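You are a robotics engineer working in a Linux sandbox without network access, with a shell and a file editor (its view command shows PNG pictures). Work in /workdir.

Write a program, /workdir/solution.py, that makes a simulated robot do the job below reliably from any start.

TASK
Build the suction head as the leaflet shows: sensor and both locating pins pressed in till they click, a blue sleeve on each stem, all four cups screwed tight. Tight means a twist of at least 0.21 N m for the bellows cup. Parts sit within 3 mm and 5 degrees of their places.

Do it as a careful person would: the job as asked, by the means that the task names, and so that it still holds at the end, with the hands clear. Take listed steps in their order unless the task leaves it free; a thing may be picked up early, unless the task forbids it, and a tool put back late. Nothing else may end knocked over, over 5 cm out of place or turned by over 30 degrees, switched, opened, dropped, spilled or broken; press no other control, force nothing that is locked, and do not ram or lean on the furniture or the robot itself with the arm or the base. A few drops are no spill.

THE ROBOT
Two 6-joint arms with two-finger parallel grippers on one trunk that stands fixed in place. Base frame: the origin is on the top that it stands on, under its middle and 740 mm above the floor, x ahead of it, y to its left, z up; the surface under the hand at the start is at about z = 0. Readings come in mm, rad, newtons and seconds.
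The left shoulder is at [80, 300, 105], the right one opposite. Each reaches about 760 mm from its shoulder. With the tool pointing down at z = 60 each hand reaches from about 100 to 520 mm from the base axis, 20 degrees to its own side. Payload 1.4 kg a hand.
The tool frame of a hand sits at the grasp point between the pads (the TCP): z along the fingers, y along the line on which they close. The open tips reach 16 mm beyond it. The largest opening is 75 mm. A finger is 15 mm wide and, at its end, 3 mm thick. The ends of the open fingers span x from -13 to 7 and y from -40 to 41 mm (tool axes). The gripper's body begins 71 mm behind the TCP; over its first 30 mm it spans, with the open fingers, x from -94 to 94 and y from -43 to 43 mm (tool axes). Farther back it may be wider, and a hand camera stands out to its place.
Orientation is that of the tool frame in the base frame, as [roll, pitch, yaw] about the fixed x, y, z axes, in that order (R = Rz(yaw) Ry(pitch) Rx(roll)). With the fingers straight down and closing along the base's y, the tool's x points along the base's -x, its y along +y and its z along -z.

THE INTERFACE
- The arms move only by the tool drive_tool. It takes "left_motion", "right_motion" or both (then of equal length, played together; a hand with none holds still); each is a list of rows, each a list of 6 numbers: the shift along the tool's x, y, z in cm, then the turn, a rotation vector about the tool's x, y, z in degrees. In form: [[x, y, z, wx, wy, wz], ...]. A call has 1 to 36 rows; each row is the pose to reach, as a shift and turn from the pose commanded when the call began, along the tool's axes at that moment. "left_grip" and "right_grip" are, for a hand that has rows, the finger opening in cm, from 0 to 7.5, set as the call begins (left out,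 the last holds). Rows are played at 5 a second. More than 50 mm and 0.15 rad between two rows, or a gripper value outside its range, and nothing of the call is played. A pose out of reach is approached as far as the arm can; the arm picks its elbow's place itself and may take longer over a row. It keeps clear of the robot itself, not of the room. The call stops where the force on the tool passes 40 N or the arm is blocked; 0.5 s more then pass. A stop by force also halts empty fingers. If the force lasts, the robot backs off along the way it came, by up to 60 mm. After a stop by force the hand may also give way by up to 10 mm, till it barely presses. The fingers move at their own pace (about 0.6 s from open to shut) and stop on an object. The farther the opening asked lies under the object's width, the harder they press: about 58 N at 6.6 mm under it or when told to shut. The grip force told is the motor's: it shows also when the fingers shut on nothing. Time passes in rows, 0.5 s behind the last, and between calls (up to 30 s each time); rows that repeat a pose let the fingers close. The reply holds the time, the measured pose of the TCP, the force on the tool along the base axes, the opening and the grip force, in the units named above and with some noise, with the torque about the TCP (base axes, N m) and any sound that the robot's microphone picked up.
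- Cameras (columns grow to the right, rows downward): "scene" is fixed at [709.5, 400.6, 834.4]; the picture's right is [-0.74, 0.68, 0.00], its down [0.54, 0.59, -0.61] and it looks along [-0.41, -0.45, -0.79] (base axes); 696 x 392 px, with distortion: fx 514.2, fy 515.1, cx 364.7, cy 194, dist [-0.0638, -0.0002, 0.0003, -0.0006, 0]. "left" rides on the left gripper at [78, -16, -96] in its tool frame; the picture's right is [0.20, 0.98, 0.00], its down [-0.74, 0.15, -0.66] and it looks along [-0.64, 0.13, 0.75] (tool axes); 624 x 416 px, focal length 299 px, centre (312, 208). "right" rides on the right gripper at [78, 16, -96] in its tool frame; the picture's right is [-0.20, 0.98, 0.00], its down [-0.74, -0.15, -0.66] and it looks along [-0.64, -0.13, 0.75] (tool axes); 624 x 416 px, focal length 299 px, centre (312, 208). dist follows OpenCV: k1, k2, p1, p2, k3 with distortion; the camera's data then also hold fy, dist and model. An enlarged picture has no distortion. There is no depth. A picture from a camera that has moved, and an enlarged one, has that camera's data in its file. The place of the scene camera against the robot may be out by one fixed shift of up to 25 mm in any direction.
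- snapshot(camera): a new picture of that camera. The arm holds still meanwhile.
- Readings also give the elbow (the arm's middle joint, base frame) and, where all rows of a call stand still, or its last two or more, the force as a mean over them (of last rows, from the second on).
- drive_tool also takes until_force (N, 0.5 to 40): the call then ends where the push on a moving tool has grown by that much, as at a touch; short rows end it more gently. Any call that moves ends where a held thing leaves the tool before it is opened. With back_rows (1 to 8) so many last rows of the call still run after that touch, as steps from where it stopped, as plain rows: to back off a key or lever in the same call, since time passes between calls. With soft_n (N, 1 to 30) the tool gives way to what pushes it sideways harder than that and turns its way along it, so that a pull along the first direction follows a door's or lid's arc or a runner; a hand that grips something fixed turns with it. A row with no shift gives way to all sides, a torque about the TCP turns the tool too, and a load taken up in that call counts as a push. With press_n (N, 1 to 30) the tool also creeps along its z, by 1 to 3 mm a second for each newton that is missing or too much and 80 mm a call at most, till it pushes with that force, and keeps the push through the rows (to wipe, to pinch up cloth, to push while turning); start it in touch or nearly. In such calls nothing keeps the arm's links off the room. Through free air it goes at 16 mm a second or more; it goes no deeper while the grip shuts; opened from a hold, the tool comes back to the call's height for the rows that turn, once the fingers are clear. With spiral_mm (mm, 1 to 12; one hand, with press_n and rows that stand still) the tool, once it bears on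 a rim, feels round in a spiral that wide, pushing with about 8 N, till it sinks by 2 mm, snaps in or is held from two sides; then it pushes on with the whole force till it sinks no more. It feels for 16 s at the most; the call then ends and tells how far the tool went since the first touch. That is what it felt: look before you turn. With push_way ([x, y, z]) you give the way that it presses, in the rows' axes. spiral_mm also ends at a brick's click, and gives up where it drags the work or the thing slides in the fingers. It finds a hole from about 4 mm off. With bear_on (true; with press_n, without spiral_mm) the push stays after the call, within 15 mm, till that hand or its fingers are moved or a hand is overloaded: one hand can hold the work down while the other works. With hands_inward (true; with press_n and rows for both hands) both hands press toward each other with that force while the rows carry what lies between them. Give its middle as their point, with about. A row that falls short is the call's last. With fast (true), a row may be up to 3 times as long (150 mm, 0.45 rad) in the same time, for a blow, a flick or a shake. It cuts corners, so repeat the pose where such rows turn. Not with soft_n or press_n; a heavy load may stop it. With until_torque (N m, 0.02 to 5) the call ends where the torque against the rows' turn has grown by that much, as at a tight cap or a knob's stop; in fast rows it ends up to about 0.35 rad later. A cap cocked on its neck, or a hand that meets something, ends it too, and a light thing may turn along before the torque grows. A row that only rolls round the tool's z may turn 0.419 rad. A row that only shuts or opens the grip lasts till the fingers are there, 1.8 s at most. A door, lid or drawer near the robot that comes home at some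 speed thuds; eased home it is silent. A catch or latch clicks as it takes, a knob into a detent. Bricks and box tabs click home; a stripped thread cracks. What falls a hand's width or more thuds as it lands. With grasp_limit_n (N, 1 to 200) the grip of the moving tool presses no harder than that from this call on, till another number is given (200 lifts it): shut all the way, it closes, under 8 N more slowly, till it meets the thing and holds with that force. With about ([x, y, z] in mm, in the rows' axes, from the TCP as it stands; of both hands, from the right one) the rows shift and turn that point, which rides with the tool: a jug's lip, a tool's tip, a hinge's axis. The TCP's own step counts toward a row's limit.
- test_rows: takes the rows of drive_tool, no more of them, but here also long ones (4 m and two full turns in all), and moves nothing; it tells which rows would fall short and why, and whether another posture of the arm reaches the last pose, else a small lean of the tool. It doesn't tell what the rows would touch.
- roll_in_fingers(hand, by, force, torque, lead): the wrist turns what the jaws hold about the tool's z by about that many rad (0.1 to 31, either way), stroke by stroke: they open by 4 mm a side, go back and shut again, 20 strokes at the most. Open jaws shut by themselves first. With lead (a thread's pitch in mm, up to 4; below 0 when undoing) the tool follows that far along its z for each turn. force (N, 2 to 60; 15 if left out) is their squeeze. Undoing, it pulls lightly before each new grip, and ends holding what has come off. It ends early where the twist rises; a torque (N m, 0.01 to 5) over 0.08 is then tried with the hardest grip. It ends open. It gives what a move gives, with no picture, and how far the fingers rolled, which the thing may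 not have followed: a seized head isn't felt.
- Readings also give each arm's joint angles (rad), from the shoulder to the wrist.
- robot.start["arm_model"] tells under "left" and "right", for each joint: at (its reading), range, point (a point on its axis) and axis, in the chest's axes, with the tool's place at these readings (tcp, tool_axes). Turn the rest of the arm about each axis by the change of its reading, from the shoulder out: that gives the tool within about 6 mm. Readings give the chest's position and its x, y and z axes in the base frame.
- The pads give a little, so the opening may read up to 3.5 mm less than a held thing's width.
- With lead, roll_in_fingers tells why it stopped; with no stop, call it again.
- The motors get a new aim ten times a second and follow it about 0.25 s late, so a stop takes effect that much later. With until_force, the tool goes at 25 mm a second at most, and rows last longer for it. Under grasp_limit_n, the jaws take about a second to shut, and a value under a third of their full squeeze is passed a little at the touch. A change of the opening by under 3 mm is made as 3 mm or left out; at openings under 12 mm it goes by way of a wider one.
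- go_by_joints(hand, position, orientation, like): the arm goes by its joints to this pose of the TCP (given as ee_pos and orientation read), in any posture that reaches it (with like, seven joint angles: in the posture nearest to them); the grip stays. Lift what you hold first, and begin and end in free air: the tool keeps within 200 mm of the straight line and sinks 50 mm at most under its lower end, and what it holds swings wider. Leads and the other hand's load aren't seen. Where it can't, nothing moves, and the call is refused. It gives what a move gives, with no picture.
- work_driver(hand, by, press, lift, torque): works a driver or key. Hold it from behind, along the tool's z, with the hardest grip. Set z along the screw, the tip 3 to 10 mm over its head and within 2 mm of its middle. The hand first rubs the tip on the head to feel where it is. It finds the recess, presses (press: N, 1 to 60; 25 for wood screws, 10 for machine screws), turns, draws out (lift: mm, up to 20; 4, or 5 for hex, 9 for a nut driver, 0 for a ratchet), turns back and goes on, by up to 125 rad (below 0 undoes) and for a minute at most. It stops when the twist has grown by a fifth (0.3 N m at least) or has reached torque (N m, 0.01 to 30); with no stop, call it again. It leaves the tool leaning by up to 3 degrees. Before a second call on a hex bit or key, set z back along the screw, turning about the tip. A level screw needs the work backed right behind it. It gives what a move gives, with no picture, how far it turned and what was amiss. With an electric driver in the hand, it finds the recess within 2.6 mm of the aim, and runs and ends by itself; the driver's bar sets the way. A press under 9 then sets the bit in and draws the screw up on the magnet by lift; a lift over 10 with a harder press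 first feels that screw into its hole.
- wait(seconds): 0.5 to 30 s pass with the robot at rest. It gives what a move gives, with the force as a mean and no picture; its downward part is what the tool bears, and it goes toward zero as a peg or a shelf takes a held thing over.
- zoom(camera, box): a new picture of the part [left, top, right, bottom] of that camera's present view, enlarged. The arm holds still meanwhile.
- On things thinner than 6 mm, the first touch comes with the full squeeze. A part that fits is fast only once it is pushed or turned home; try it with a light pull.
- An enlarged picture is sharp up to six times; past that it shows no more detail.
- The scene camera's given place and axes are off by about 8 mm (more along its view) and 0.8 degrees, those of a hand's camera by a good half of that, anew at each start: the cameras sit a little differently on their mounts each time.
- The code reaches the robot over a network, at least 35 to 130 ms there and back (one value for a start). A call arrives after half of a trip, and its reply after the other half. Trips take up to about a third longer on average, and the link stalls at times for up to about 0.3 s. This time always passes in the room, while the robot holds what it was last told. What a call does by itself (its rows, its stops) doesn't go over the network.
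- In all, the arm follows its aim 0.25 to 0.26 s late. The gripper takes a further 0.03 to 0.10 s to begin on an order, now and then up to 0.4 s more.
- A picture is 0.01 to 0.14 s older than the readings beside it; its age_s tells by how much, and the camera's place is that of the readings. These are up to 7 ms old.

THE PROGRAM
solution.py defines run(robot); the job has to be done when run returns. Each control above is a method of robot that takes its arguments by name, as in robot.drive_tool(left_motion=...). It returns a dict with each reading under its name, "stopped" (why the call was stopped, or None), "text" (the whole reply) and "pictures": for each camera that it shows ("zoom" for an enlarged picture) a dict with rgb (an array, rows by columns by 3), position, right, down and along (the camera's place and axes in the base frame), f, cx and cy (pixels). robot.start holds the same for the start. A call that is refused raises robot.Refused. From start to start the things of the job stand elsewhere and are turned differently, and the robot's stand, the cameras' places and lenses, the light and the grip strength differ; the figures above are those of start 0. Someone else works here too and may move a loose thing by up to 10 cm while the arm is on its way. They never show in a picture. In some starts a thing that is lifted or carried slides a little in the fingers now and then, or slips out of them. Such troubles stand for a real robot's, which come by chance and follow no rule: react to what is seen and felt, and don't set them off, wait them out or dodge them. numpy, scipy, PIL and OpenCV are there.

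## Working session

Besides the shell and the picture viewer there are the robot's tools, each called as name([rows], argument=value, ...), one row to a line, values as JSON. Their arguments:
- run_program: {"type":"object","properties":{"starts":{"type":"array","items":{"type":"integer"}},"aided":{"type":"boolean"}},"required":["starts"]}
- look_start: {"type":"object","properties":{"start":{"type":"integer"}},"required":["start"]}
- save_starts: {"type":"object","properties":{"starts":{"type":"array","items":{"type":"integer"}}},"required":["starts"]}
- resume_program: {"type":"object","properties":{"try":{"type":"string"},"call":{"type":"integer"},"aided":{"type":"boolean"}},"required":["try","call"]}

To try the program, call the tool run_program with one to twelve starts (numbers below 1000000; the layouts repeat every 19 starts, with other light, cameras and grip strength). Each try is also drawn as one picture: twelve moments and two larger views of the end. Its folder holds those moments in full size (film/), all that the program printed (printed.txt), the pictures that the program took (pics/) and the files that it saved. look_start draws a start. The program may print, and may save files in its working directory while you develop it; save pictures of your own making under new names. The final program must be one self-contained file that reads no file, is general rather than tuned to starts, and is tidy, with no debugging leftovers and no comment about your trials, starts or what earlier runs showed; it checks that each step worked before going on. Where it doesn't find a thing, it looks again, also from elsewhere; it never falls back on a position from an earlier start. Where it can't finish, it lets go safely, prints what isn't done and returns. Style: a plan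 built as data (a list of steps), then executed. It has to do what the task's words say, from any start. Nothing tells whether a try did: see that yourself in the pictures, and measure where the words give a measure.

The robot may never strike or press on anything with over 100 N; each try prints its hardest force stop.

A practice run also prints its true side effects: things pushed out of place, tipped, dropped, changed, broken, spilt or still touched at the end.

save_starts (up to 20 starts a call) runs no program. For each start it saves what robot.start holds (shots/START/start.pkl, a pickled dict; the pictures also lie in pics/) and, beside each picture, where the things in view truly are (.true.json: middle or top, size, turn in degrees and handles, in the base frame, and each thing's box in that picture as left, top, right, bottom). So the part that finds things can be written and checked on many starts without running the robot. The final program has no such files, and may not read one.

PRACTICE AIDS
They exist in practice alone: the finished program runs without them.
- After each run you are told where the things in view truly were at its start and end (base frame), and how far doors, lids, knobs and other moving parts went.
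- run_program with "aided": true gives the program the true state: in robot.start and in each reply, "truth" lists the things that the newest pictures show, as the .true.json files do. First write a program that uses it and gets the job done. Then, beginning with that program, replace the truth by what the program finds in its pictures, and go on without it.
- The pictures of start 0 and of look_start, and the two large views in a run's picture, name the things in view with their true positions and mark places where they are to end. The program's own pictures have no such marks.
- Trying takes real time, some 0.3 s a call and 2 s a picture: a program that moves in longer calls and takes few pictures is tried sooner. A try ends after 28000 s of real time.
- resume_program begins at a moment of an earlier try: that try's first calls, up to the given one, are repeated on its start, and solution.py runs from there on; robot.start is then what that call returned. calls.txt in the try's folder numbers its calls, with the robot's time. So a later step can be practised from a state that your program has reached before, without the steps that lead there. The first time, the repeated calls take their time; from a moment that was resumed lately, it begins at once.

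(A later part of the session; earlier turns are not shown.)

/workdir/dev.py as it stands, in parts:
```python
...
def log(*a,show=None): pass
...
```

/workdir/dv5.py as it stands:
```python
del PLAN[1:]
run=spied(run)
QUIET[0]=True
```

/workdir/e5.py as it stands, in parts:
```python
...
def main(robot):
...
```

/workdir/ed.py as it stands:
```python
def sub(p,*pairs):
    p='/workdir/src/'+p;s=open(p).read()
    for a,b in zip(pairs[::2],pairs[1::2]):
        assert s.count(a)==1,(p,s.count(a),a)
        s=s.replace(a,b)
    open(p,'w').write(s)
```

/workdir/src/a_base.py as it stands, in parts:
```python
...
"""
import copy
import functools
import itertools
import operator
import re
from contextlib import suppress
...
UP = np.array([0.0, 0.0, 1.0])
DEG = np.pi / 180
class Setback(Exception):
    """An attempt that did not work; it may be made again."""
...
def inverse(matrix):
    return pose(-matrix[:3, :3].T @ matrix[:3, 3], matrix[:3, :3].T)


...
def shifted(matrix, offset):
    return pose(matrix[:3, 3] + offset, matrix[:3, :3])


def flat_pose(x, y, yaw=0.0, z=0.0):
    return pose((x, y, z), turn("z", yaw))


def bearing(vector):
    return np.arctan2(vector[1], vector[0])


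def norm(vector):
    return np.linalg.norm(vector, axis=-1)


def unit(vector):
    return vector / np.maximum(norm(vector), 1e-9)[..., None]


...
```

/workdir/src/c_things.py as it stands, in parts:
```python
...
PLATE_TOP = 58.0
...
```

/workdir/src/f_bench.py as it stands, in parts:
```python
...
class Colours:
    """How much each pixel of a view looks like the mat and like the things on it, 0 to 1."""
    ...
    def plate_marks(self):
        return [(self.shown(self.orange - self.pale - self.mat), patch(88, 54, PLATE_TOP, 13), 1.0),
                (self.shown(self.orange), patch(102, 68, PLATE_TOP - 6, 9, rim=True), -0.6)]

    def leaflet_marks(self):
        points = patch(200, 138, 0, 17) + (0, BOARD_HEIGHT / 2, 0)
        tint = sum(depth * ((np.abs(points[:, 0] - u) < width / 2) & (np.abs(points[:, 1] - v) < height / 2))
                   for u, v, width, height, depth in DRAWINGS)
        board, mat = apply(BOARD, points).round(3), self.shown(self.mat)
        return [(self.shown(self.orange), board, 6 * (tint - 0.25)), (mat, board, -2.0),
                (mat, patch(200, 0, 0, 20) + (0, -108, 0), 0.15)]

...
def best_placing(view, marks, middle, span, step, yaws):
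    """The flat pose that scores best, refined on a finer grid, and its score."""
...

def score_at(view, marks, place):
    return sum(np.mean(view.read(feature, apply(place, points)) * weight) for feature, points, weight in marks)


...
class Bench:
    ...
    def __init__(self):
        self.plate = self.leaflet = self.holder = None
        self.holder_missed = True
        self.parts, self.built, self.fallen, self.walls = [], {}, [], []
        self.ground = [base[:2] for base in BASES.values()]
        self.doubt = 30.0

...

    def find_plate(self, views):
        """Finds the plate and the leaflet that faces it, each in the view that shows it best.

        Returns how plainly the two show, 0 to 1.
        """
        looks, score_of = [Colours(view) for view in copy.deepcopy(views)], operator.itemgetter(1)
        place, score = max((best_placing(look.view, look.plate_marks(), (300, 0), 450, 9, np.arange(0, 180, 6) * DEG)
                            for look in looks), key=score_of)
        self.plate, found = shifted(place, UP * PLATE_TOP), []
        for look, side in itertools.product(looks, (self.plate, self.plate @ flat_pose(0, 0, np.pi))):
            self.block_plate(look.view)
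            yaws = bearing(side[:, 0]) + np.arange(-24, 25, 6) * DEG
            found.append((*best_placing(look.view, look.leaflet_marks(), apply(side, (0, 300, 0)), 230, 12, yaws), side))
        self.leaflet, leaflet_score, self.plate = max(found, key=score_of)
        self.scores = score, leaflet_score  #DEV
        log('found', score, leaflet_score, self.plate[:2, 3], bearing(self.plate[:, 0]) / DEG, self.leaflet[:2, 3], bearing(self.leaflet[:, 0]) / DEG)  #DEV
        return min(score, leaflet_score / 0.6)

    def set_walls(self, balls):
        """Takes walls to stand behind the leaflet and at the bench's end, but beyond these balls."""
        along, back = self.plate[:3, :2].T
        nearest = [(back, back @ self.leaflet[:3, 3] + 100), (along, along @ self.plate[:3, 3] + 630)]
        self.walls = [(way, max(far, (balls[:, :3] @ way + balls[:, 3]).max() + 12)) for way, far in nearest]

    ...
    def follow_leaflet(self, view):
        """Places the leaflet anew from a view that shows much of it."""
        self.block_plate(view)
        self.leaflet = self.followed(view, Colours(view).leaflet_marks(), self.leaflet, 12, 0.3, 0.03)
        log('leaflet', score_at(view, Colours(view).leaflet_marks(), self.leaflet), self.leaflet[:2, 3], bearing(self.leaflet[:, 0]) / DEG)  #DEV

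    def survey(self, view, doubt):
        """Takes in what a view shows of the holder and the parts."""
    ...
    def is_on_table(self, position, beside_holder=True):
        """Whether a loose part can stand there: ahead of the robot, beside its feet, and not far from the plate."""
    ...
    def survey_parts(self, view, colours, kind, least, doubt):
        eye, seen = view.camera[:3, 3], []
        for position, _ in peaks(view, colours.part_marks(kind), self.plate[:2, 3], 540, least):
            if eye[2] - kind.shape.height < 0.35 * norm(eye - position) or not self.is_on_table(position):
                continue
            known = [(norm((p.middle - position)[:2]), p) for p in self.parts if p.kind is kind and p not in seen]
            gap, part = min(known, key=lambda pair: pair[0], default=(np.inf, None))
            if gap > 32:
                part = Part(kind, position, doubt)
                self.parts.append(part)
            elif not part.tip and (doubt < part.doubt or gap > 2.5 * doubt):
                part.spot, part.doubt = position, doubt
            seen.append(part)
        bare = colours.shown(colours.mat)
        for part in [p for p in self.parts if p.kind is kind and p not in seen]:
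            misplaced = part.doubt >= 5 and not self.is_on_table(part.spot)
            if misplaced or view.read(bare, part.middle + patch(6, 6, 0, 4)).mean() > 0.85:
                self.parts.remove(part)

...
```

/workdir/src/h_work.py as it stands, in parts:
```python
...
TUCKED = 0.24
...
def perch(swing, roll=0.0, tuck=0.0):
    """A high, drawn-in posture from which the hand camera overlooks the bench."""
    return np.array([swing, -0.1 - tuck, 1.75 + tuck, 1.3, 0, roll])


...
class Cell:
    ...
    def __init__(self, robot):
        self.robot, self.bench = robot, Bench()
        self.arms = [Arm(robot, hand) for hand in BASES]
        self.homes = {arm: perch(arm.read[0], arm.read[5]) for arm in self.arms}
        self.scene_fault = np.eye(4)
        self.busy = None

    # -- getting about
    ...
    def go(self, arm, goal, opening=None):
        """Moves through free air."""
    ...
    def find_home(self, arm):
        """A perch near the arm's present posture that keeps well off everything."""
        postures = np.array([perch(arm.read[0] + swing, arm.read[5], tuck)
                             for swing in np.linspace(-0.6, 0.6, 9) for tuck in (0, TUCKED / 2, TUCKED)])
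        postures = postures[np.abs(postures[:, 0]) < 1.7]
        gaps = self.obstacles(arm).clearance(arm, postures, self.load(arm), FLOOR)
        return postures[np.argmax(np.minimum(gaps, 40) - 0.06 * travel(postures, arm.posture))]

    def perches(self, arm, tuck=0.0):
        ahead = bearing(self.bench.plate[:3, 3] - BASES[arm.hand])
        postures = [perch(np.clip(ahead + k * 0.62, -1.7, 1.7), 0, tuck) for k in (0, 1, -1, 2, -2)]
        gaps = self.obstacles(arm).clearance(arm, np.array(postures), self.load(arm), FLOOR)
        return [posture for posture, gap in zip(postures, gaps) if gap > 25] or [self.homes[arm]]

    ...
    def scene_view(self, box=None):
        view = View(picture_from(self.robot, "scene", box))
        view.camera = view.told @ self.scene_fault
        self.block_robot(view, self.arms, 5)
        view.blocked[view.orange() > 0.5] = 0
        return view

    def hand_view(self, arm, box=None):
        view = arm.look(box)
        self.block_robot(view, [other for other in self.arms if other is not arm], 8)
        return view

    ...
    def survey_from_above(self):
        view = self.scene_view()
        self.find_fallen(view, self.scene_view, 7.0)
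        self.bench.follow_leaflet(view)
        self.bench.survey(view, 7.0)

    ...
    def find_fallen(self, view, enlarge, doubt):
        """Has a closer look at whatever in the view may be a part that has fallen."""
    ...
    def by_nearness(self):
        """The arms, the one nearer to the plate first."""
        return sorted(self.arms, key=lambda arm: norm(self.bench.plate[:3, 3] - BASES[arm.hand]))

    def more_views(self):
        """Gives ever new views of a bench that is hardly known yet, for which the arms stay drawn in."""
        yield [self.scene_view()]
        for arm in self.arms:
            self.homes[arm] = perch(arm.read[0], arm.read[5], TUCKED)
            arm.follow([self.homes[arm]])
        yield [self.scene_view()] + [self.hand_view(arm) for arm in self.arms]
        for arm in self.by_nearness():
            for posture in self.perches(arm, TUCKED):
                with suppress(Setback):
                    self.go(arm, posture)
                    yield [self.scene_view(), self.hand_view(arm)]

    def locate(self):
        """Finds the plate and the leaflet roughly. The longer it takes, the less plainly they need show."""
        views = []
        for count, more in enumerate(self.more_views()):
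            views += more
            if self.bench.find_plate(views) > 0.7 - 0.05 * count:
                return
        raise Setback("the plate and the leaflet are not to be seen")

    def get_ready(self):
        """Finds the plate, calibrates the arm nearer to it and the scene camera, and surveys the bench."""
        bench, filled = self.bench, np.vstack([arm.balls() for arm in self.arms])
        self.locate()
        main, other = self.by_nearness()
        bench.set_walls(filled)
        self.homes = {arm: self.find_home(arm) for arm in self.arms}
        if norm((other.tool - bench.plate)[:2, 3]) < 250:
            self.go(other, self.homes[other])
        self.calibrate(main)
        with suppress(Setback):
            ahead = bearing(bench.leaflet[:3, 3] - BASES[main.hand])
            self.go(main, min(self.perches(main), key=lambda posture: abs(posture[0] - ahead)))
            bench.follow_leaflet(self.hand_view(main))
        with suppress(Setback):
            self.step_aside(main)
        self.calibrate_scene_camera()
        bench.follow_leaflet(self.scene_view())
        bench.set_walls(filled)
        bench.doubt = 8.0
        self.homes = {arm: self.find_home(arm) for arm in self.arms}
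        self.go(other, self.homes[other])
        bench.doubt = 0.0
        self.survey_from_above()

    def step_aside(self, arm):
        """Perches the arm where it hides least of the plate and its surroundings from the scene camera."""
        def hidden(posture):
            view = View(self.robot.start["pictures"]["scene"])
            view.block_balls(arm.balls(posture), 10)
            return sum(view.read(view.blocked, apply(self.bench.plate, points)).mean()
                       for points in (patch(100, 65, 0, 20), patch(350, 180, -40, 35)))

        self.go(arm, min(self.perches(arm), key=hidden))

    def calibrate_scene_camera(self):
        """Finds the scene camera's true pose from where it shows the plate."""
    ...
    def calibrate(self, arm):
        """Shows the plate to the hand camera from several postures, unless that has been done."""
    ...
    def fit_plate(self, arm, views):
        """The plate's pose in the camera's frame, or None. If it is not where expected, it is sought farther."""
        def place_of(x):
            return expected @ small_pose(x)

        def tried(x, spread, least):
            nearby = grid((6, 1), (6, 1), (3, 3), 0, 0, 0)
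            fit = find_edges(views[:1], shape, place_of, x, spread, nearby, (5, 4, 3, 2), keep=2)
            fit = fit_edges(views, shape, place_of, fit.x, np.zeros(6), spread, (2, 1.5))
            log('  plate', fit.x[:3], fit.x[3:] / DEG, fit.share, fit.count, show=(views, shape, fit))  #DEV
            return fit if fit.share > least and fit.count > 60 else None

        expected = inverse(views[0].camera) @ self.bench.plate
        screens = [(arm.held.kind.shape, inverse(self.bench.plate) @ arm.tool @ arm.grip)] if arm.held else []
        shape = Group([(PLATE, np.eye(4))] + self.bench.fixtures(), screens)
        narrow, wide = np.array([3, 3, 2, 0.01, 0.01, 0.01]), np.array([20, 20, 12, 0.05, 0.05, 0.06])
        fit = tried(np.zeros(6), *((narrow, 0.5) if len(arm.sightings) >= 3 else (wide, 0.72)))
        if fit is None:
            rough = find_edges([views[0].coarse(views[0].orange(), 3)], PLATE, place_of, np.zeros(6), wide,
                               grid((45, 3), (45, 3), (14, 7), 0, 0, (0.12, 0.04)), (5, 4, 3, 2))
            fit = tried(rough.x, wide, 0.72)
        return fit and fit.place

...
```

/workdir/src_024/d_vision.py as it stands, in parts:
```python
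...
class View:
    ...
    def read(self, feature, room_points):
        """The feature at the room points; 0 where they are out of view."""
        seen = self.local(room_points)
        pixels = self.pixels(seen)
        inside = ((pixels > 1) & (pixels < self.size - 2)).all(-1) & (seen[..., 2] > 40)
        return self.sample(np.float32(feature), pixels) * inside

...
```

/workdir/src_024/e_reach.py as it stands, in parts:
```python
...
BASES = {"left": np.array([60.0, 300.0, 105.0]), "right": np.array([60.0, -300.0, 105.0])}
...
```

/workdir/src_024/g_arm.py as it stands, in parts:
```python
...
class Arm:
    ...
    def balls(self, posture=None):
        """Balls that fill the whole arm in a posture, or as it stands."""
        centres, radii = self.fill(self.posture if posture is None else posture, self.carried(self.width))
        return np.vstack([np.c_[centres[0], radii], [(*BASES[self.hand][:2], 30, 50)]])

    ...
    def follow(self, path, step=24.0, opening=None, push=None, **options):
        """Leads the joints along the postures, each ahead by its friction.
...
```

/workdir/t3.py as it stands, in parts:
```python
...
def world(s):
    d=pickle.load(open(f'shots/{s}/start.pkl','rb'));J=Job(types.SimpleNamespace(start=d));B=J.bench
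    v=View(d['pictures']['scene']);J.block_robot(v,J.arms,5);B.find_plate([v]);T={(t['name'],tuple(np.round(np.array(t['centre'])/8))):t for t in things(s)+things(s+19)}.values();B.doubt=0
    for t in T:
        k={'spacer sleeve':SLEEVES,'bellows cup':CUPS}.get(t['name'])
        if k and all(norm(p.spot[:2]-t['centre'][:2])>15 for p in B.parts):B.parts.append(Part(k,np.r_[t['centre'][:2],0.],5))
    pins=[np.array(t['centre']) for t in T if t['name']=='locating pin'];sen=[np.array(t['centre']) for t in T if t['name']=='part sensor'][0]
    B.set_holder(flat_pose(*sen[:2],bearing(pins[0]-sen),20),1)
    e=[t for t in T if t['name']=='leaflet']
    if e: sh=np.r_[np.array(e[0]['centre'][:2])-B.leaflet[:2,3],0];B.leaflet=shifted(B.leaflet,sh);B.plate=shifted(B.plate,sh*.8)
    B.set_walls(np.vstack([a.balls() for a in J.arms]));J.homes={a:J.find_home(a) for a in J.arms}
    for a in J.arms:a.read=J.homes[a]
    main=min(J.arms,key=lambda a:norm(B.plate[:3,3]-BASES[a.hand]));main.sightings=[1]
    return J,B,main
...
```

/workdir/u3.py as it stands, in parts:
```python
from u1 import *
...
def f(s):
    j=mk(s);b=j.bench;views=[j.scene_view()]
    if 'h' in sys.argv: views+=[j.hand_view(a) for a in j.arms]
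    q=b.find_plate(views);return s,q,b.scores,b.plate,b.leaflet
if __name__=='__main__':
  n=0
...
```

View /workdir/v/a.png

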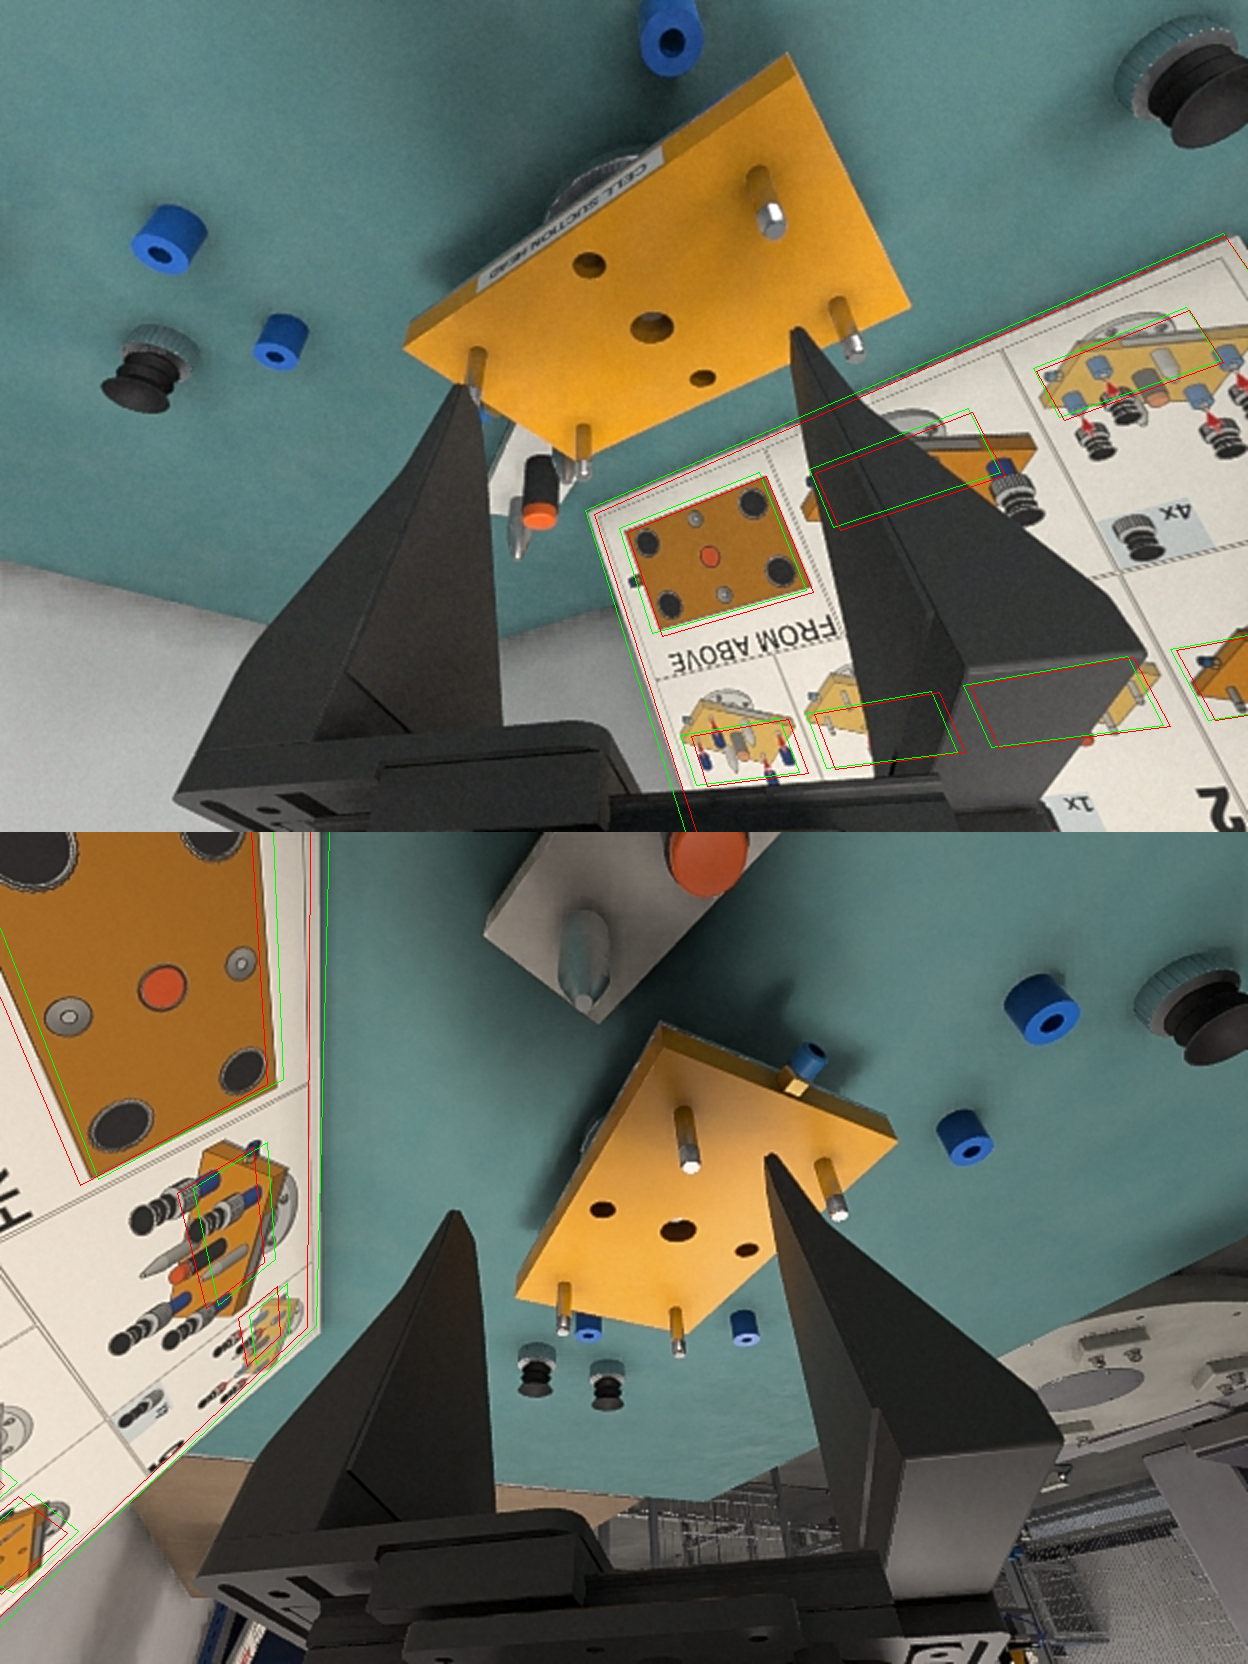

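```bash
cd /workdir && cat > e.py <<'E'
from ed import sub
s=open('src/f_bench.py').read()
a=s.index('    def find_plate(self, views)');b=s.index('    def set_walls')
s=s[:a]+'''    def find_plate(self, view):
        """Finds the plate and the leaflet that faces it, in this view or in earlier ones.

        Returns how plainly the two show, 0 to 1.
        """
        colours, pairs = Colours(view), []
        self.plate_guesses += guesses(view, colours.plate_marks(), 9, 180)
        self.leaflet_guesses += guesses(view, colours.leaflet_marks(), 12, 360)
        for (plate, score), (leaflet, leaflet_score) in itertools.product(self.plate_guesses, self.leaflet_guesses):
            (along, _, _, aside), (_, _, _, behind) = (inverse(leaflet) @ plate)[:2]
            if abs(along) > 0.9 and abs(aside) < 300 and 150 < -behind < 400:
                pairs.append(((score, leaflet_score / 0.6), plate @ flat_pose(0, 0, np.pi * (along < 0)), leaflet))
        if not pairs:
            return 0.0
        scores, plate, self.leaflet = max(pairs, key=lambda pair: sum(pair[0]))
        self.plate = shifted(plate, UP * PLATE_TOP)
        self.scores = scores  #DEV
        log('found', *scores, self.plate[:2, 3], bearing(self.plate[:, 0]) / DEG, self.leaflet[:2, 3], bearing(self.leaflet[:, 0]) / DEG)  #DEV
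        return min(scores)

'''+s[b:]
open('src/f_bench.py','w').write(s)
sub('a_base.py','import operator\n','','import copy\n','')
sub('f_bench.py','''def score_at(''','''def guesses(view, marks, step, degrees):
    """A thing's best placings ahead of the robot, one for every 30 degrees by which it may be turned."""
    return [best_placing(view, marks, (350, 0), 480, step, yaws)
            for yaws in np.arange(0, degrees, 6).reshape(-1, 5) * DEG]


def overlooks(view, point):
    """Whether the view looks down on the point steeply enough to place things there."""
    return unit(view.camera[:3, 3] - point)[2] > 0.35


def score_at(''',
'''        self.holder_missed = True
''','''        self.plate_guesses, self.leaflet_guesses, self.holder_missed = [], [], True
''',
'''        eye, seen = view.camera[:3, 3], []
''','''        seen = []
''',
'if eye[2] - kind.shape.height < 0.35 * norm(eye - position) or not self.is_on_table(position):',
'if not overlooks(view, position + UP * kind.shape.height) or not self.is_on_table(position):')
s=open('src/h_work.py').read()
a=s.index('    def more_views(self)');b=s.index('    def step_aside')
s=s[:a]+'''    def locate(self):
        """Finds the plate and the leaflet roughly; while they do not show plainly, it looks from more places."""
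        def is_plain(views):
            clarities.extend(bench.find_plate(view) for view in views)
            if bench.plate is not None:
                bench.set_walls(self.filled)
            return clarities[-1] > 0.6

        bench, clarities = self.bench, []
        if is_plain([self.scene_view()]):
            return
        for arm in self.arms:
            self.homes[arm] = perch(arm.read[0], arm.read[5], TUCKED)
            arm.follow([self.homes[arm]])
        if is_plain([self.scene_view()] + [self.hand_view(arm) for arm in self.arms]):
            return
        arm = bench.walls and self.by_nearness()[0]
        for posture in self.perches(arm, TUCKED)[:3] if arm else ():
            with suppress(Setback):
                self.go(arm, posture)
            if is_plain([self.scene_view(), self.hand_view(arm)]):
                return
        if clarities[-1] < 0.25:
            raise Setback("the plate and the leaflet are not to be seen")

    def get_ready(self):
        """Finds the plate, calibrates the arm nearer to it and the scene camera, and surveys the bench."""
        self.locate()
        bench, (main, other) = self.bench, self.by_nearness()
        self.homes = {arm: self.find_home(arm) for arm in self.arms}
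        if norm((other.tool - bench.plate)[:2, 3]) < 250:
            self.go(other, self.homes[other])
        self.calibrate(main)
        with suppress(Setback):
            ahead = bearing(bench.leaflet[:3, 3] - BASES[main.hand])
            self.go(main, min(self.perches(main), key=lambda posture: abs(posture[0] - ahead)))
            bench.follow_leaflet(self.hand_view(main))
        bench.set_walls(self.filled)
        bench.doubt = 8.0
        self.homes = {arm: self.find_home(arm) for arm in self.arms}
        self.go(other, self.homes[other])
        bench.doubt = 0.0
        with suppress(Setback):
            self.step_aside(main)
        self.calibrate_scene_camera()
        self.survey_from_above()

'''+s[b:]
open('src/h_work.py','w').write(s)
sub('h_work.py','''        self.find_fallen(view, self.scene_view, 7.0)
        self.bench.follow_leaflet(view)
        self.bench.survey(view, 7.0)''','''        if overlooks(view, self.bench.plate[:3, 3]):
            self.find_fallen(view, self.scene_view, 7.0)
            self.bench.follow_leaflet(view)
            self.bench.survey(view, 7.0)''',
'''        self.scene_fault = np.eye(4)
        self.busy = None
''','''        self.filled = np.vstack([arm.balls() for arm in self.arms])
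        self.scene_fault = np.eye(4)
        self.busy = None
''','(0.12, 0.04)), (5, 4, 3, 2))','(0.2, 0.05)), (5, 4, 3, 2))')
E
python e.py; sed -i 's/B.find_plate(\[v\])/B.find_plate(v)/' t3.py
sed -i 's/q=b.find_plate(views);/q=[b.find_plate(v) for v in views][-1];/; s/q<\.7/q<.6/g' u3.py; time OMP_NUM_THREADS=1 python u3.py
```

```text
18 18 0.57 [0.85 0.57] [ 5. 21.] 4 (array([ 15., -11.]), -4)
25 6 0.57 [0.57 1.01] [16.  8.] -1 (array([-20.,  12.]), 0)
37 18 0.65 [0.8  0.65] [-4. 48.] 2 (array([ 28., -26.]), -1)
101 6 0.53 [0.53 0.97] [-6.  8.] -1 (array([-24.,  12.]), 1)
208 18 0.44 [0.44 0.77] [-16.  33.] -6 (array([20., -3.]), -1)
209 0 0.6 [0.97 0.6 ] [-13.   0.] -2 (array([  3., -11.]), -2)
212 3 0.2 [0.2  0.71] [ -5. -13.] 1 (array([13., -3.]), 0)
217 8 0.54 [0.97 0.54] [-1. -4.] 0 (array([3., 0.]), 0)
224 15 0.31 [0.44 0.31] [  7. -23.] 39 (array([-34., 189.]), 50)
232 4 0.34 [0.51 0.34] [-14. -18.] 24 (array([134.,  59.]), 46)
246 18 0.54 [0.54 0.86] [-22.  12.] 2 (array([30., -6.]), -1)
247 0 0.49 [0.91 0.49] [-40. -36.] -1 (array([ 6., -7.]), 0)
255 8 0.77 [0.77 0.91] [50.  2.] 0 (array([16., -6.]), 2)
263 16 0.39 [0.39 0.64] [ -0. -17.] -1 (array([-2.,  9.]), 0)
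265 18 0.5 [0.5  0.81] [-46.  -6.] 0 (array([26.,  0.]), -1)
270 4 0.64 [0.75 0.64] [ 28. -27.] 5 (array([ -8., -36.]), 4)
272 6 0.53 [0.53 0.95] [24. -8.] 1 (array([-10.,   2.]), -1)
284 18 0.88 [0.88 0.88] [-1.  0.] 2 (array([ 33., -10.]), -3)
285 0 0.45 [0.98 0.45] [-10. -18.] -1 (array([16., -1.]), -2)
289 4 0.35 [0.35 0.6 ] [-8. 30.] 0 (array([-4.,  3.]), 0)
303 18 0.27 [0.27 0.68] [-10.   0.] -6 (array([ 26., -10.]), -1)
308 4 0.58 [0.85 0.58] [-14.  51.] 0 (array([ -6., -18.]), 2)
18 158
real	2m20.258s
user	4m30.117s
sys	0m0.816s
```

```bash
cd /workdir && cat > e.py <<'E'
from ed import sub
s=open('src/h_work.py').read()
a=s.index('    def locate(self)');b=s.index('    def get_ready')
s=s[:a]+'''    def first_looks(self):
        """Gives ever new views of a bench that is hardly known yet; the arms move only drawn in."""
        yield [self.scene_view()]
        for arm in self.arms:
            self.homes[arm] = perch(arm.read[0], arm.read[5], TUCKED)
            arm.follow([self.homes[arm]])
        yield [self.scene_view()] + [self.hand_view(arm) for arm in self.arms]
        arm = self.by_nearness()[0]
        for posture in self.perches(arm, TUCKED)[:3]:
            with suppress(Setback):
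                self.go(arm, posture)
            yield [self.scene_view(), self.hand_view(arm)]

    def locate(self):
        """Finds the plate and the leaflet roughly; while they do not show plainly, it looks from more places."""
        for views in self.first_looks():
            for view in views:
                clarity = self.bench.find_plate(view)
            self.bench.set_walls(self.filled)
            if clarity > 0.6:
                return
        if clarity < 0.25:
            raise Setback("the plate and the leaflet are not to be seen")

'''+s[b:]
open('src/h_work.py','w').write(s)
sub('f_bench.py','''            if abs(along) > 0.9 and abs(aside) < 300 and 150 < -behind < 400:
                pairs.append(((score, leaflet_score / 0.6), plate @ flat_pose(0, 0, np.pi * (along < 0)), leaflet))
        if not pairs:
            return 0.0
''','''            facing = abs(along) > 0.9 and abs(aside) < 300 and 150 < -behind < 400
            pairs.append(((score, facing * leaflet_score / 0.6), plate @ flat_pose(0, 0, np.pi * (along < 0)), leaflet))
''')
E
python e.py; python build.py dv5.py; python -c "import solution"
```

```text
(no output)
```

run_program(starts=[263,224,232,289,270,208,308,285])

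```text
start 263: the program ran to its end; ended at 64 s after 29 calls; force stops 0; side effects: none; picture: runs/032_start263/film.png
truly, at the start (base frame, mm): spacer sleeve middle [218.0, -185.0, 11.0], turned -41.0 degrees; spacer sleeve middle [156.0, -136.0, 11.0], turned -82.0 degrees; spacer sleeve middle [329.0, -302.0, 11.0], turned -56.0 degrees; spacer sleeve middle [368.0, -341.0, 11.0], turned -34.0 degrees; bellows cup middle [71.0, -103.0, 19.0], turned -111.0 degrees; bellows cup middle [169.0, 20.0, 19.0], turned -126.0 degrees; bellows cup middle [425.0, -510.0, 19.0], turned -168.0 degrees; bellows cup middle [509.0, -383.0, 19.0], turned -165.0 degrees; locating pin middle [553.0, -318.0, 37.0], turned -132.0 degrees; locating pin middle [635.0, -391.0, 37.0], turned -132.0 degrees; part sensor middle [594.0, -354.0, 36.0], turned -132.0 degrees; leaflet middle [456.0, -16.0, 133.0], turned -57.0 degrees
truly, at the end (base frame, mm): spacer sleeve middle [218.0, -185.0, 11.0], turned -41.0 degrees; spacer sleeve middle [156.0, -136.0, 11.0], turned -82.0 degrees; spacer sleeve middle [329.0, -302.0, 11.0], turned -56.0 degrees; spacer sleeve middle [368.0, -341.0, 11.0], turned -34.0 degrees; bellows cup middle [71.0, -103.0, 19.0], turned -111.0 degrees; bellows cup middle [169.0, 20.0, 19.0], turned -126.0 degrees; bellows cup middle [425.0, -510.0, 19.0], turned -168.0 degrees; bellows cup middle [509.0, -383.0, 19.0], turned -165.0 degrees; locating pin middle [635.0, -391.0, 37.0], turned -132.0 degrees; part sensor middle [594.0, -354.0, 36.0], turned -132.0 degrees; leaflet middle [456.0, -16.0, 133.0], turned -57.0 degrees; pin holder middle [594.0, -354.0, 10.0], turned -42.0 degrees
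The suction head is built.
cpu 13 calls 29

start 224: the program ran to its end; ended at 85 s after 35 calls; force stops 0; side effects: none; picture: runs/032_start224/film.png
truly, at the start (base frame, mm): spacer sleeve middle [196.0, -147.0, 11.0], turned -74.0 degrees; spacer sleeve middle [255.0, -95.0, 11.0], turned -18.0 degrees; spacer sleeve middle [473.0, -392.0, 11.0], turned -76.0 degrees; spacer sleeve middle [432.0, -322.0, 11.0], turned -20.0 degrees; bellows cup middle [119.0, -174.0, 19.0], turned -173.0 degrees; bellows cup middle [587.0, -414.0, 19.0], turned -107.0 degrees; bellows cup middle [525.0, -453.0, 19.0], turned -162.0 degrees; locating pin middle [475.0, -232.0, 37.0], turned -104.0 degrees; locating pin middle [582.0, -258.0, 37.0], turned -104.0 degrees; part sensor middle [528.0, -245.0, 36.0], turned -104.0 degrees; leaflet middle [517.0, 34.0, 133.0], turned -44.0 degrees
truly, at the end (base frame, mm): spacer sleeve middle [196.0, -147.0, 11.0], turned -74.0 degrees; spacer sleeve middle [255.0, -95.0, 11.0], turned -18.0 degrees; spacer sleeve middle [473.0, -392.0, 11.0], turned -76.0 degrees; spacer sleeve middle [432.0, -322.0, 11.0], turned -20.0 degrees; bellows cup middle [119.0, -174.0, 19.0], turned -173.0 degrees; bellows cup middle [306.0, -22.0, 19.0], turned -160.0 degrees; bellows cup middle [587.0, -414.0, 19.0], turned -107.0 degrees; bellows cup middle [525.0, -453.0, 19.0], turned -162.0 degrees; locating pin middle [475.0, -232.0, 37.0], turned -104.0 degrees; locating pin middle [582.0, -258.0, 37.0], turned -104.0 degrees; part sensor middle [528.0, -245.0, 36.0], turned -104.0 degrees; pin holder middle [528.0, -245.0, 10.0], turned -14.0 degrees; leaflet middle [517.0, 34.0, 133.0], turned -44.0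 degrees
The suction head is built.
cpu 21 calls 35

start 232: the program ran to its end; ended at 64 s after 27 calls; force stops 0; side effects: none; picture: runs/032_start232/film.png
truly, at the start (base frame, mm): spacer sleeve middle [307.0, 236.0, 11.0], turned -95.0 degrees; spacer sleeve middle [338.0, 291.0, 11.0], turned -123.0 degrees; spacer sleeve middle [235.0, 20.0, 11.0], turned -50.0 degrees; bellows cup middle [251.0, 243.0, 19.0], turned 142.0 degrees; bellows cup middle [426.0, 267.0, 19.0], turned -165.0 degrees; bellows cup middle [294.0, -210.0, 19.0], turned -169.0 degrees; locating pin middle [430.0, -124.0, 37.0], turned 150.0 degrees; locating pin middle [374.0, -219.0, 37.0], turned 150.0 degrees; part sensor middle [402.0, -171.0, 36.0], turned 150.0 degrees; pin holder middle [402.0, -171.0, 10.0], turned -120.0 degrees; leaflet middle [566.0, 223.0, 133.0], turned -90.0 degrees
truly, at the end (base frame, mm): spacer sleeve middle [307.0, 236.0, 11.0], turned -95.0 degrees; spacer sleeve middle [338.0, 291.0, 11.0], turned -123.0 degrees; spacer sleeve middle [105.0, -21.0, 11.0], turned -86.0 degrees; spacer sleeve middle [235.0, 20.0, 11.0], turned -50.0 degrees; bellows cup middle [251.0, 243.0, 19.0], turned 142.0 degrees; bellows cup middle [426.0, 267.0, 19.0], turned -165.0 degrees; bellows cup middle [294.0, -210.0, 19.0], turned -169.0 degrees; bellows cup middle [212.0, -161.0, 19.0], turned -148.0 degrees; locating pin middle [430.0, -124.0, 37.0], turned 150.0 degrees; locating pin middle [374.0, -219.0, 37.0], turned 150.0 degrees; part sensor middle [402.0, -171.0, 36.0], turned 150.0 degrees; pin holder middle [402.0, -171.0, 10.0], turned -120.0 degrees; leaflet middle [566.0, 223.0, 133.0], turned -90.0 degrees
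The suction head is built.
cpu 10 calls 27

start 289: the program ran to its end; ended at 61 s after 26 calls; force stops 0; side effects: none; picture: runs/032_start289/film.png
truly, at the start (base frame, mm): spacer sleeve middle [307.0, 236.0, 11.0], turned -95.0 degrees; spacer sleeve middle [338.0, 291.0, 11.0], turned -123.0 degrees; spacer sleeve middle [105.0, -21.0, 11.0], turned -86.0 degrees; spacer sleeve middle [235.0, 20.0, 11.0], turned -50.0 degrees; bellows cup middle [251.0, 243.0, 19.0], turned 142.0 degrees; bellows cup middle [426.0, 267.0, 19.0], turned -165.0 degrees; bellows cup middle [294.0, -210.0, 19.0], turned -169.0 degrees; bellows cup middle [212.0, -161.0, 19.0], turned -148.0 degrees; locating pin middle [430.0, -124.0, 37.0], turned 150.0 degrees; locating pin middle [374.0, -219.0, 37.0], turned 150.0 degrees; part sensor middle [402.0, -171.0, 36.0], turned 150.0 degrees; pin holder middle [402.0, -171.0, 10.0], turned -120.0 degrees; leaflet middle [566.0, 223.0, 133.0], turned -90.0 degrees
truly, at the end (base frame, mm): spacer sleeve middle [307.0, 236.0, 11.0], turned -95.0 degrees; spacer sleeve middle [338.0, 291.0, 11.0], turned -123.0 degrees; spacer sleeve middle [105.0, -21.0, 11.0], turned -86.0 degrees; bellows cup middle [251.0, 243.0, 19.0], turned 142.0 degrees; bellows cup middle [426.0, 267.0, 19.0], turned -165.0 degrees; bellows cup middle [294.0, -210.0, 19.0], turned -169.0 degrees; bellows cup middle [212.0, -161.0, 19.0], turned -148.0 degrees; locating pin middle [430.0, -124.0, 37.0], turned 150.0 degrees; locating pin middle [374.0, -219.0, 37.0], turned 150.0 degrees; part sensor middle [402.0, -171.0, 36.0], turned 150.0 degrees; pin holder middle [402.0, -171.0, 10.0], turned -120.0 degrees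; leaflet middle [566.0, 223.0, 133.0], turned -90.0 degrees
The suction head is built.
cpu 10 calls 26

start 270: the program ran to its end; ended at 52 s after 22 calls; force stops 0; side effects: none; picture: runs/032_start270/film.png
truly, at the start (base frame, mm): spacer sleeve middle [307.0, 236.0, 11.0], turned -95.0 degrees; spacer sleeve middle [338.0, 291.0, 11.0], turned -123.0 degrees; spacer sleeve middle [105.0, -21.0, 11.0], turned -86.0 degrees; bellows cup middle [251.0, 243.0, 19.0], turned 142.0 degrees; bellows cup middle [426.0, 267.0, 19.0], turned -165.0 degrees; bellows cup middle [212.0, -161.0, 19.0], turned -148.0 degrees; locating pin middle [430.0, -124.0, 37.0], turned 150.0 degrees; locating pin middle [374.0, -219.0, 37.0], turned 150.0 degrees; part sensor middle [402.0, -171.0, 36.0], turned 150.0 degrees; pin holder middle [402.0, -171.0, 10.0], turned -120.0 degrees; leaflet middle [566.0, 223.0, 133.0], turned -90.0 degrees
truly, at the end (base frame, mm): spacer sleeve middle [307.0, 236.0, 11.0], turned -95.0 degrees; spacer sleeve middle [338.0, 291.0, 11.0], turned -123.0 degrees; spacer sleeve middle [105.0, -21.0, 11.0], turned -86.0 degrees; spacer sleeve middle [235.0, 20.0, 11.0], turned -50.0 degrees; bellows cup middle [251.0, 243.0, 19.0], turned 142.0 degrees; bellows cup middle [426.0, 267.0, 19.0], turned -165.0 degrees; bellows cup middle [294.0, -210.0, 19.0], turned -169.0 degrees; locating pin middle [430.0, -124.0, 37.0], turned 150.0 degrees; locating pin middle [374.0, -219.0, 37.0], turned 150.0 degrees; part sensor middle [402.0, -171.0, 36.0], turned 150.0 degrees; pin holder middle [402.0, -171.0, 10.0], turned -120.0 degrees; leaflet middle [566.0, 223.0, 133.0], turned -90.0 degrees
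The suction head is built.
cpu 4 calls 22

start 208: the program ran to its end; ended at 58 s after 28 calls; force stops 0; side effects: none; picture: runs/032_start208/film.png
truly, at the start (base frame, mm): spacer sleeve middle [353.0, 398.0, 11.0], turned -63.0 degrees; spacer sleeve middle [207.0, 326.0, 11.0], turned -89.0 degrees; spacer sleeve middle [147.0, 101.0, 11.0], turned -73.0 degrees; spacer sleeve middle [226.0, 30.0, 11.0], turned -84.0 degrees; bellows cup middle [231.0, 470.0, 19.0], turned 172.0 degrees; bellows cup middle [297.0, 490.0, 19.0], turned -166.0 degrees; bellows cup middle [143.0, 47.0, 19.0], turned -147.0 degrees; bellows cup middle [438.0, -49.0, 19.0], turned 169.0 degrees; locating pin middle [413.0, 131.0, 37.0], turned -163.0 degrees; locating pin middle [445.0, 26.0, 37.0], turned -163.0 degrees; part sensor middle [429.0, 79.0, 36.0], turned -163.0 degrees; leaflet middle [594.0, 286.0, 133.0], turned -89.0 degrees; pin holder middle [429.0, 79.0, 10.0], turned -73.0 degrees
truly, at the end (base frame, mm): spacer sleeve middle [353.0, 398.0, 11.0], turned -63.0 degrees; spacer sleeve middle [147.0, 101.0, 11.0], turned -73.0 degrees; spacer sleeve middle [226.0, 30.0, 11.0], turned -84.0 degrees; bellows cup middle [231.0, 470.0, 19.0], turned 172.0 degrees; bellows cup middle [297.0, 490.0, 19.0], turned -166.0 degrees; bellows cup middle [143.0, 47.0, 19.0], turned -147.0 degrees; bellows cup middle [438.0, -49.0, 19.0], turned 169.0 degrees; locating pin middle [413.0, 131.0, 37.0], turned -163.0 degrees; locating pin middle [445.0, 26.0, 37.0], turned -163.0 degrees; part sensor middle [429.0, 79.0, 36.0], turned -163.0 degrees; leaflet middle [594.0, 286.0, 133.0], turned -89.0 degrees; pin holder middle [429.0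, 79.0, 10.0], turned -73.0 degrees
The suction head is built.
cpu 10 calls 28

start 308: the program ran to its end; ended at 63 s after 27 calls; force stops 0; side effects: none; picture: runs/032_start308/film.png
truly, at the start (base frame, mm): spacer sleeve middle [307.0, 236.0, 11.0], turned -95.0 degrees; spacer sleeve middle [338.0, 291.0, 11.0], turned -123.0 degrees; spacer sleeve middle [105.0, -21.0, 11.0], turned -86.0 degrees; spacer sleeve middle [235.0, 20.0, 11.0], turned -50.0 degrees; bellows cup middle [251.0, 243.0, 19.0], turned 142.0 degrees; bellows cup middle [426.0, 267.0, 19.0], turned -165.0 degrees; locating pin middle [430.0, -124.0, 37.0], turned 150.0 degrees; locating pin middle [374.0, -219.0, 37.0], turned 150.0 degrees; part sensor middle [402.0, -171.0, 36.0], turned 150.0 degrees; pin holder middle [402.0, -171.0, 10.0], turned -120.0 degrees; leaflet middle [566.0, 223.0, 133.0], turned -90.0 degrees
truly, at the end (base frame, mm): spacer sleeve middle [307.0, 236.0, 11.0], turned -95.0 degrees; spacer sleeve middle [338.0, 291.0, 11.0], turned -123.0 degrees; spacer sleeve middle [105.0, -21.0, 11.0], turned -86.0 degrees; spacer sleeve middle [235.0, 20.0, 11.0], turned -50.0 degrees; bellows cup middle [251.0, 243.0, 19.0], turned 142.0 degrees; bellows cup middle [426.0, 267.0, 19.0], turned -165.0 degrees; bellows cup middle [294.0, -210.0, 19.0], turned -169.0 degrees; bellows cup middle [212.0, -161.0, 19.0], turned -148.0 degrees; locating pin middle [430.0, -124.0, 37.0], turned 150.0 degrees; locating pin middle [374.0, -219.0, 37.0], turned 150.0 degrees; part sensor middle [402.0, -171.0, 36.0], turned 150.0 degrees; pin holder middle [402.0, -171.0, 10.0], turned -120.0 degrees; leaflet middle [566.0, 223.0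, 133.0], turned -90.0 degrees
The suction head is built.
cpu 10 calls 27

start 285: the program ran to its end; ended at 63 s after 27 calls; force stops 0; side effects: none; picture: runs/032_start285/film.png
truly, at the start (base frame, mm): spacer sleeve middle [498.0, 76.0, 11.0], turned 171.0 degrees; spacer sleeve middle [538.0, -44.0, 11.0], turned -178.0 degrees; spacer sleeve middle [278.0, 68.0, 11.0], turned -176.0 degrees; spacer sleeve middle [211.0, 36.0, 11.0], turned -164.0 degrees; bellows cup middle [623.0, 10.0, 19.0], turned 122.0 degrees; bellows cup middle [616.0, -59.0, 19.0], turned 78.0 degrees; bellows cup middle [181.0, 94.0, 19.0], turned 69.0 degrees; bellows cup middle [87.0, 72.0, 19.0], turned 54.0 degrees; locating pin middle [260.0, -161.0, 37.0], turned 73.0 degrees; locating pin middle [154.0, -129.0, 37.0], turned 73.0 degrees; part sensor middle [207.0, -145.0, 36.0], turned 73.0 degrees; leaflet middle [436.0, -341.0, 133.0], turned -177.0 degrees; pin holder middle [207.0, -145.0, 10.0], turned 163.0 degrees
truly, at the end (base frame, mm): spacer sleeve middle [498.0, 76.0, 11.0], turned 171.0 degrees; spacer sleeve middle [538.0, -44.0, 11.0], turned -178.0 degrees; spacer sleeve middle [278.0, 68.0, 11.0], turned -176.0 degrees; spacer sleeve middle [211.0, 36.0, 11.0], turned -164.0 degrees; bellows cup middle [623.0, 10.0, 19.0], turned 122.0 degrees; bellows cup middle [616.0, -59.0, 19.0], turned 78.0 degrees; bellows cup middle [181.0, 94.0, 19.0], turned 69.0 degrees; bellows cup middle [87.0, 72.0, 19.0], turned 54.0 degrees; locating pin middle [260.0, -161.0, 37.0], turned 73.0 degrees; locating pin middle [154.0, -129.0, 37.0], turned 73.0 degrees; part sensor middle [207.0, -145.0, 36.0], turned 73.0 degrees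; pin holder middle [207.0, -145.0, 10.0], turned 163.0 degrees; leaflet middle [436.0, -341.0, 133.0], turned -177.0 degrees
The suction head is built.
cpu 11 calls 27
```

```bash
cd /workdir && ls && wc -l src/*.py && cat dv.py && cat build.py && ls runs | tail -20
```

```text
build.py
cal.py
cal2.py
cal3.py
calls.py
dev.py
devtail.py
dv.py
dv2.py
dv3.py
dv4.py
dv5.py
e.py
e1.py
e2.py
e3.py
e4.py
e5.py
ed.py
f1.py
f2.py
f3.py
f4.py
f5.py
f6.py
f7.py
f8.py
fr.py
fr2.py
g1.py
k1.py
kin0.py
l1.py
lint.py
maps.py
mont.py
o1.txt
o2.txt
p1.py
p2.py
pics
q1.py
q10.py
q11.py
q12.py
q13.py
q14.py
q15.py
q16.py
q17.py
q18.py
q19.py
q2.py
q20.py
q21.py
q3.py
q4.py
q5.py
q6.py
q7.py
q8.py
q9.py
r1.py
r2.py
replay.py
runs
shots
show.py
solution.py
src
src_018
src_019
src_020
src_021
src_024
start0
t1.py
t2.py
t3.py
t4.py
t5.py
t6.py
t7.py
u1.py
u2.py
u3.pkl
u3.py
u4.py
u5.py
u6.py
v
vis0.py
x1.py
xlib.py
    91 src/a_base.py
   113 src/b_shapes.py
    80 src/c_things.py
   205 src/d_vision.py
   183 src/e_reach.py
   352 src/f_bench.py
   249 src/g_arm.py
   404 src/h_work.py
   344 src/i_job.py
   301 src/j_fit.py
    40 src/k_run.py
  2362 total
run=spied(run)
QUIET[0]=True
import glob,sys
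src=''.join(open(f).read() for f in sorted(glob.glob('/workdir/src/*.py')))
if sys.argv[1:]==['final']: src=''.join(l for l in src.splitlines(True) if '#DEV' not in l)
else: src+=open('/workdir/devtail.py').read()+''.join(open(f).read() for f in sys.argv[1:])
open('/workdir/solution.py','w').write(src)
031_start101
031_start212
031_start224
031_start232
031_start247
031_start263
031_start270
031_start271
031_start272
031_start289
031_start303
031_start318
032_start208
032_start224
032_start232
032_start263
032_start270
032_start285
032_start289
032_start308
```

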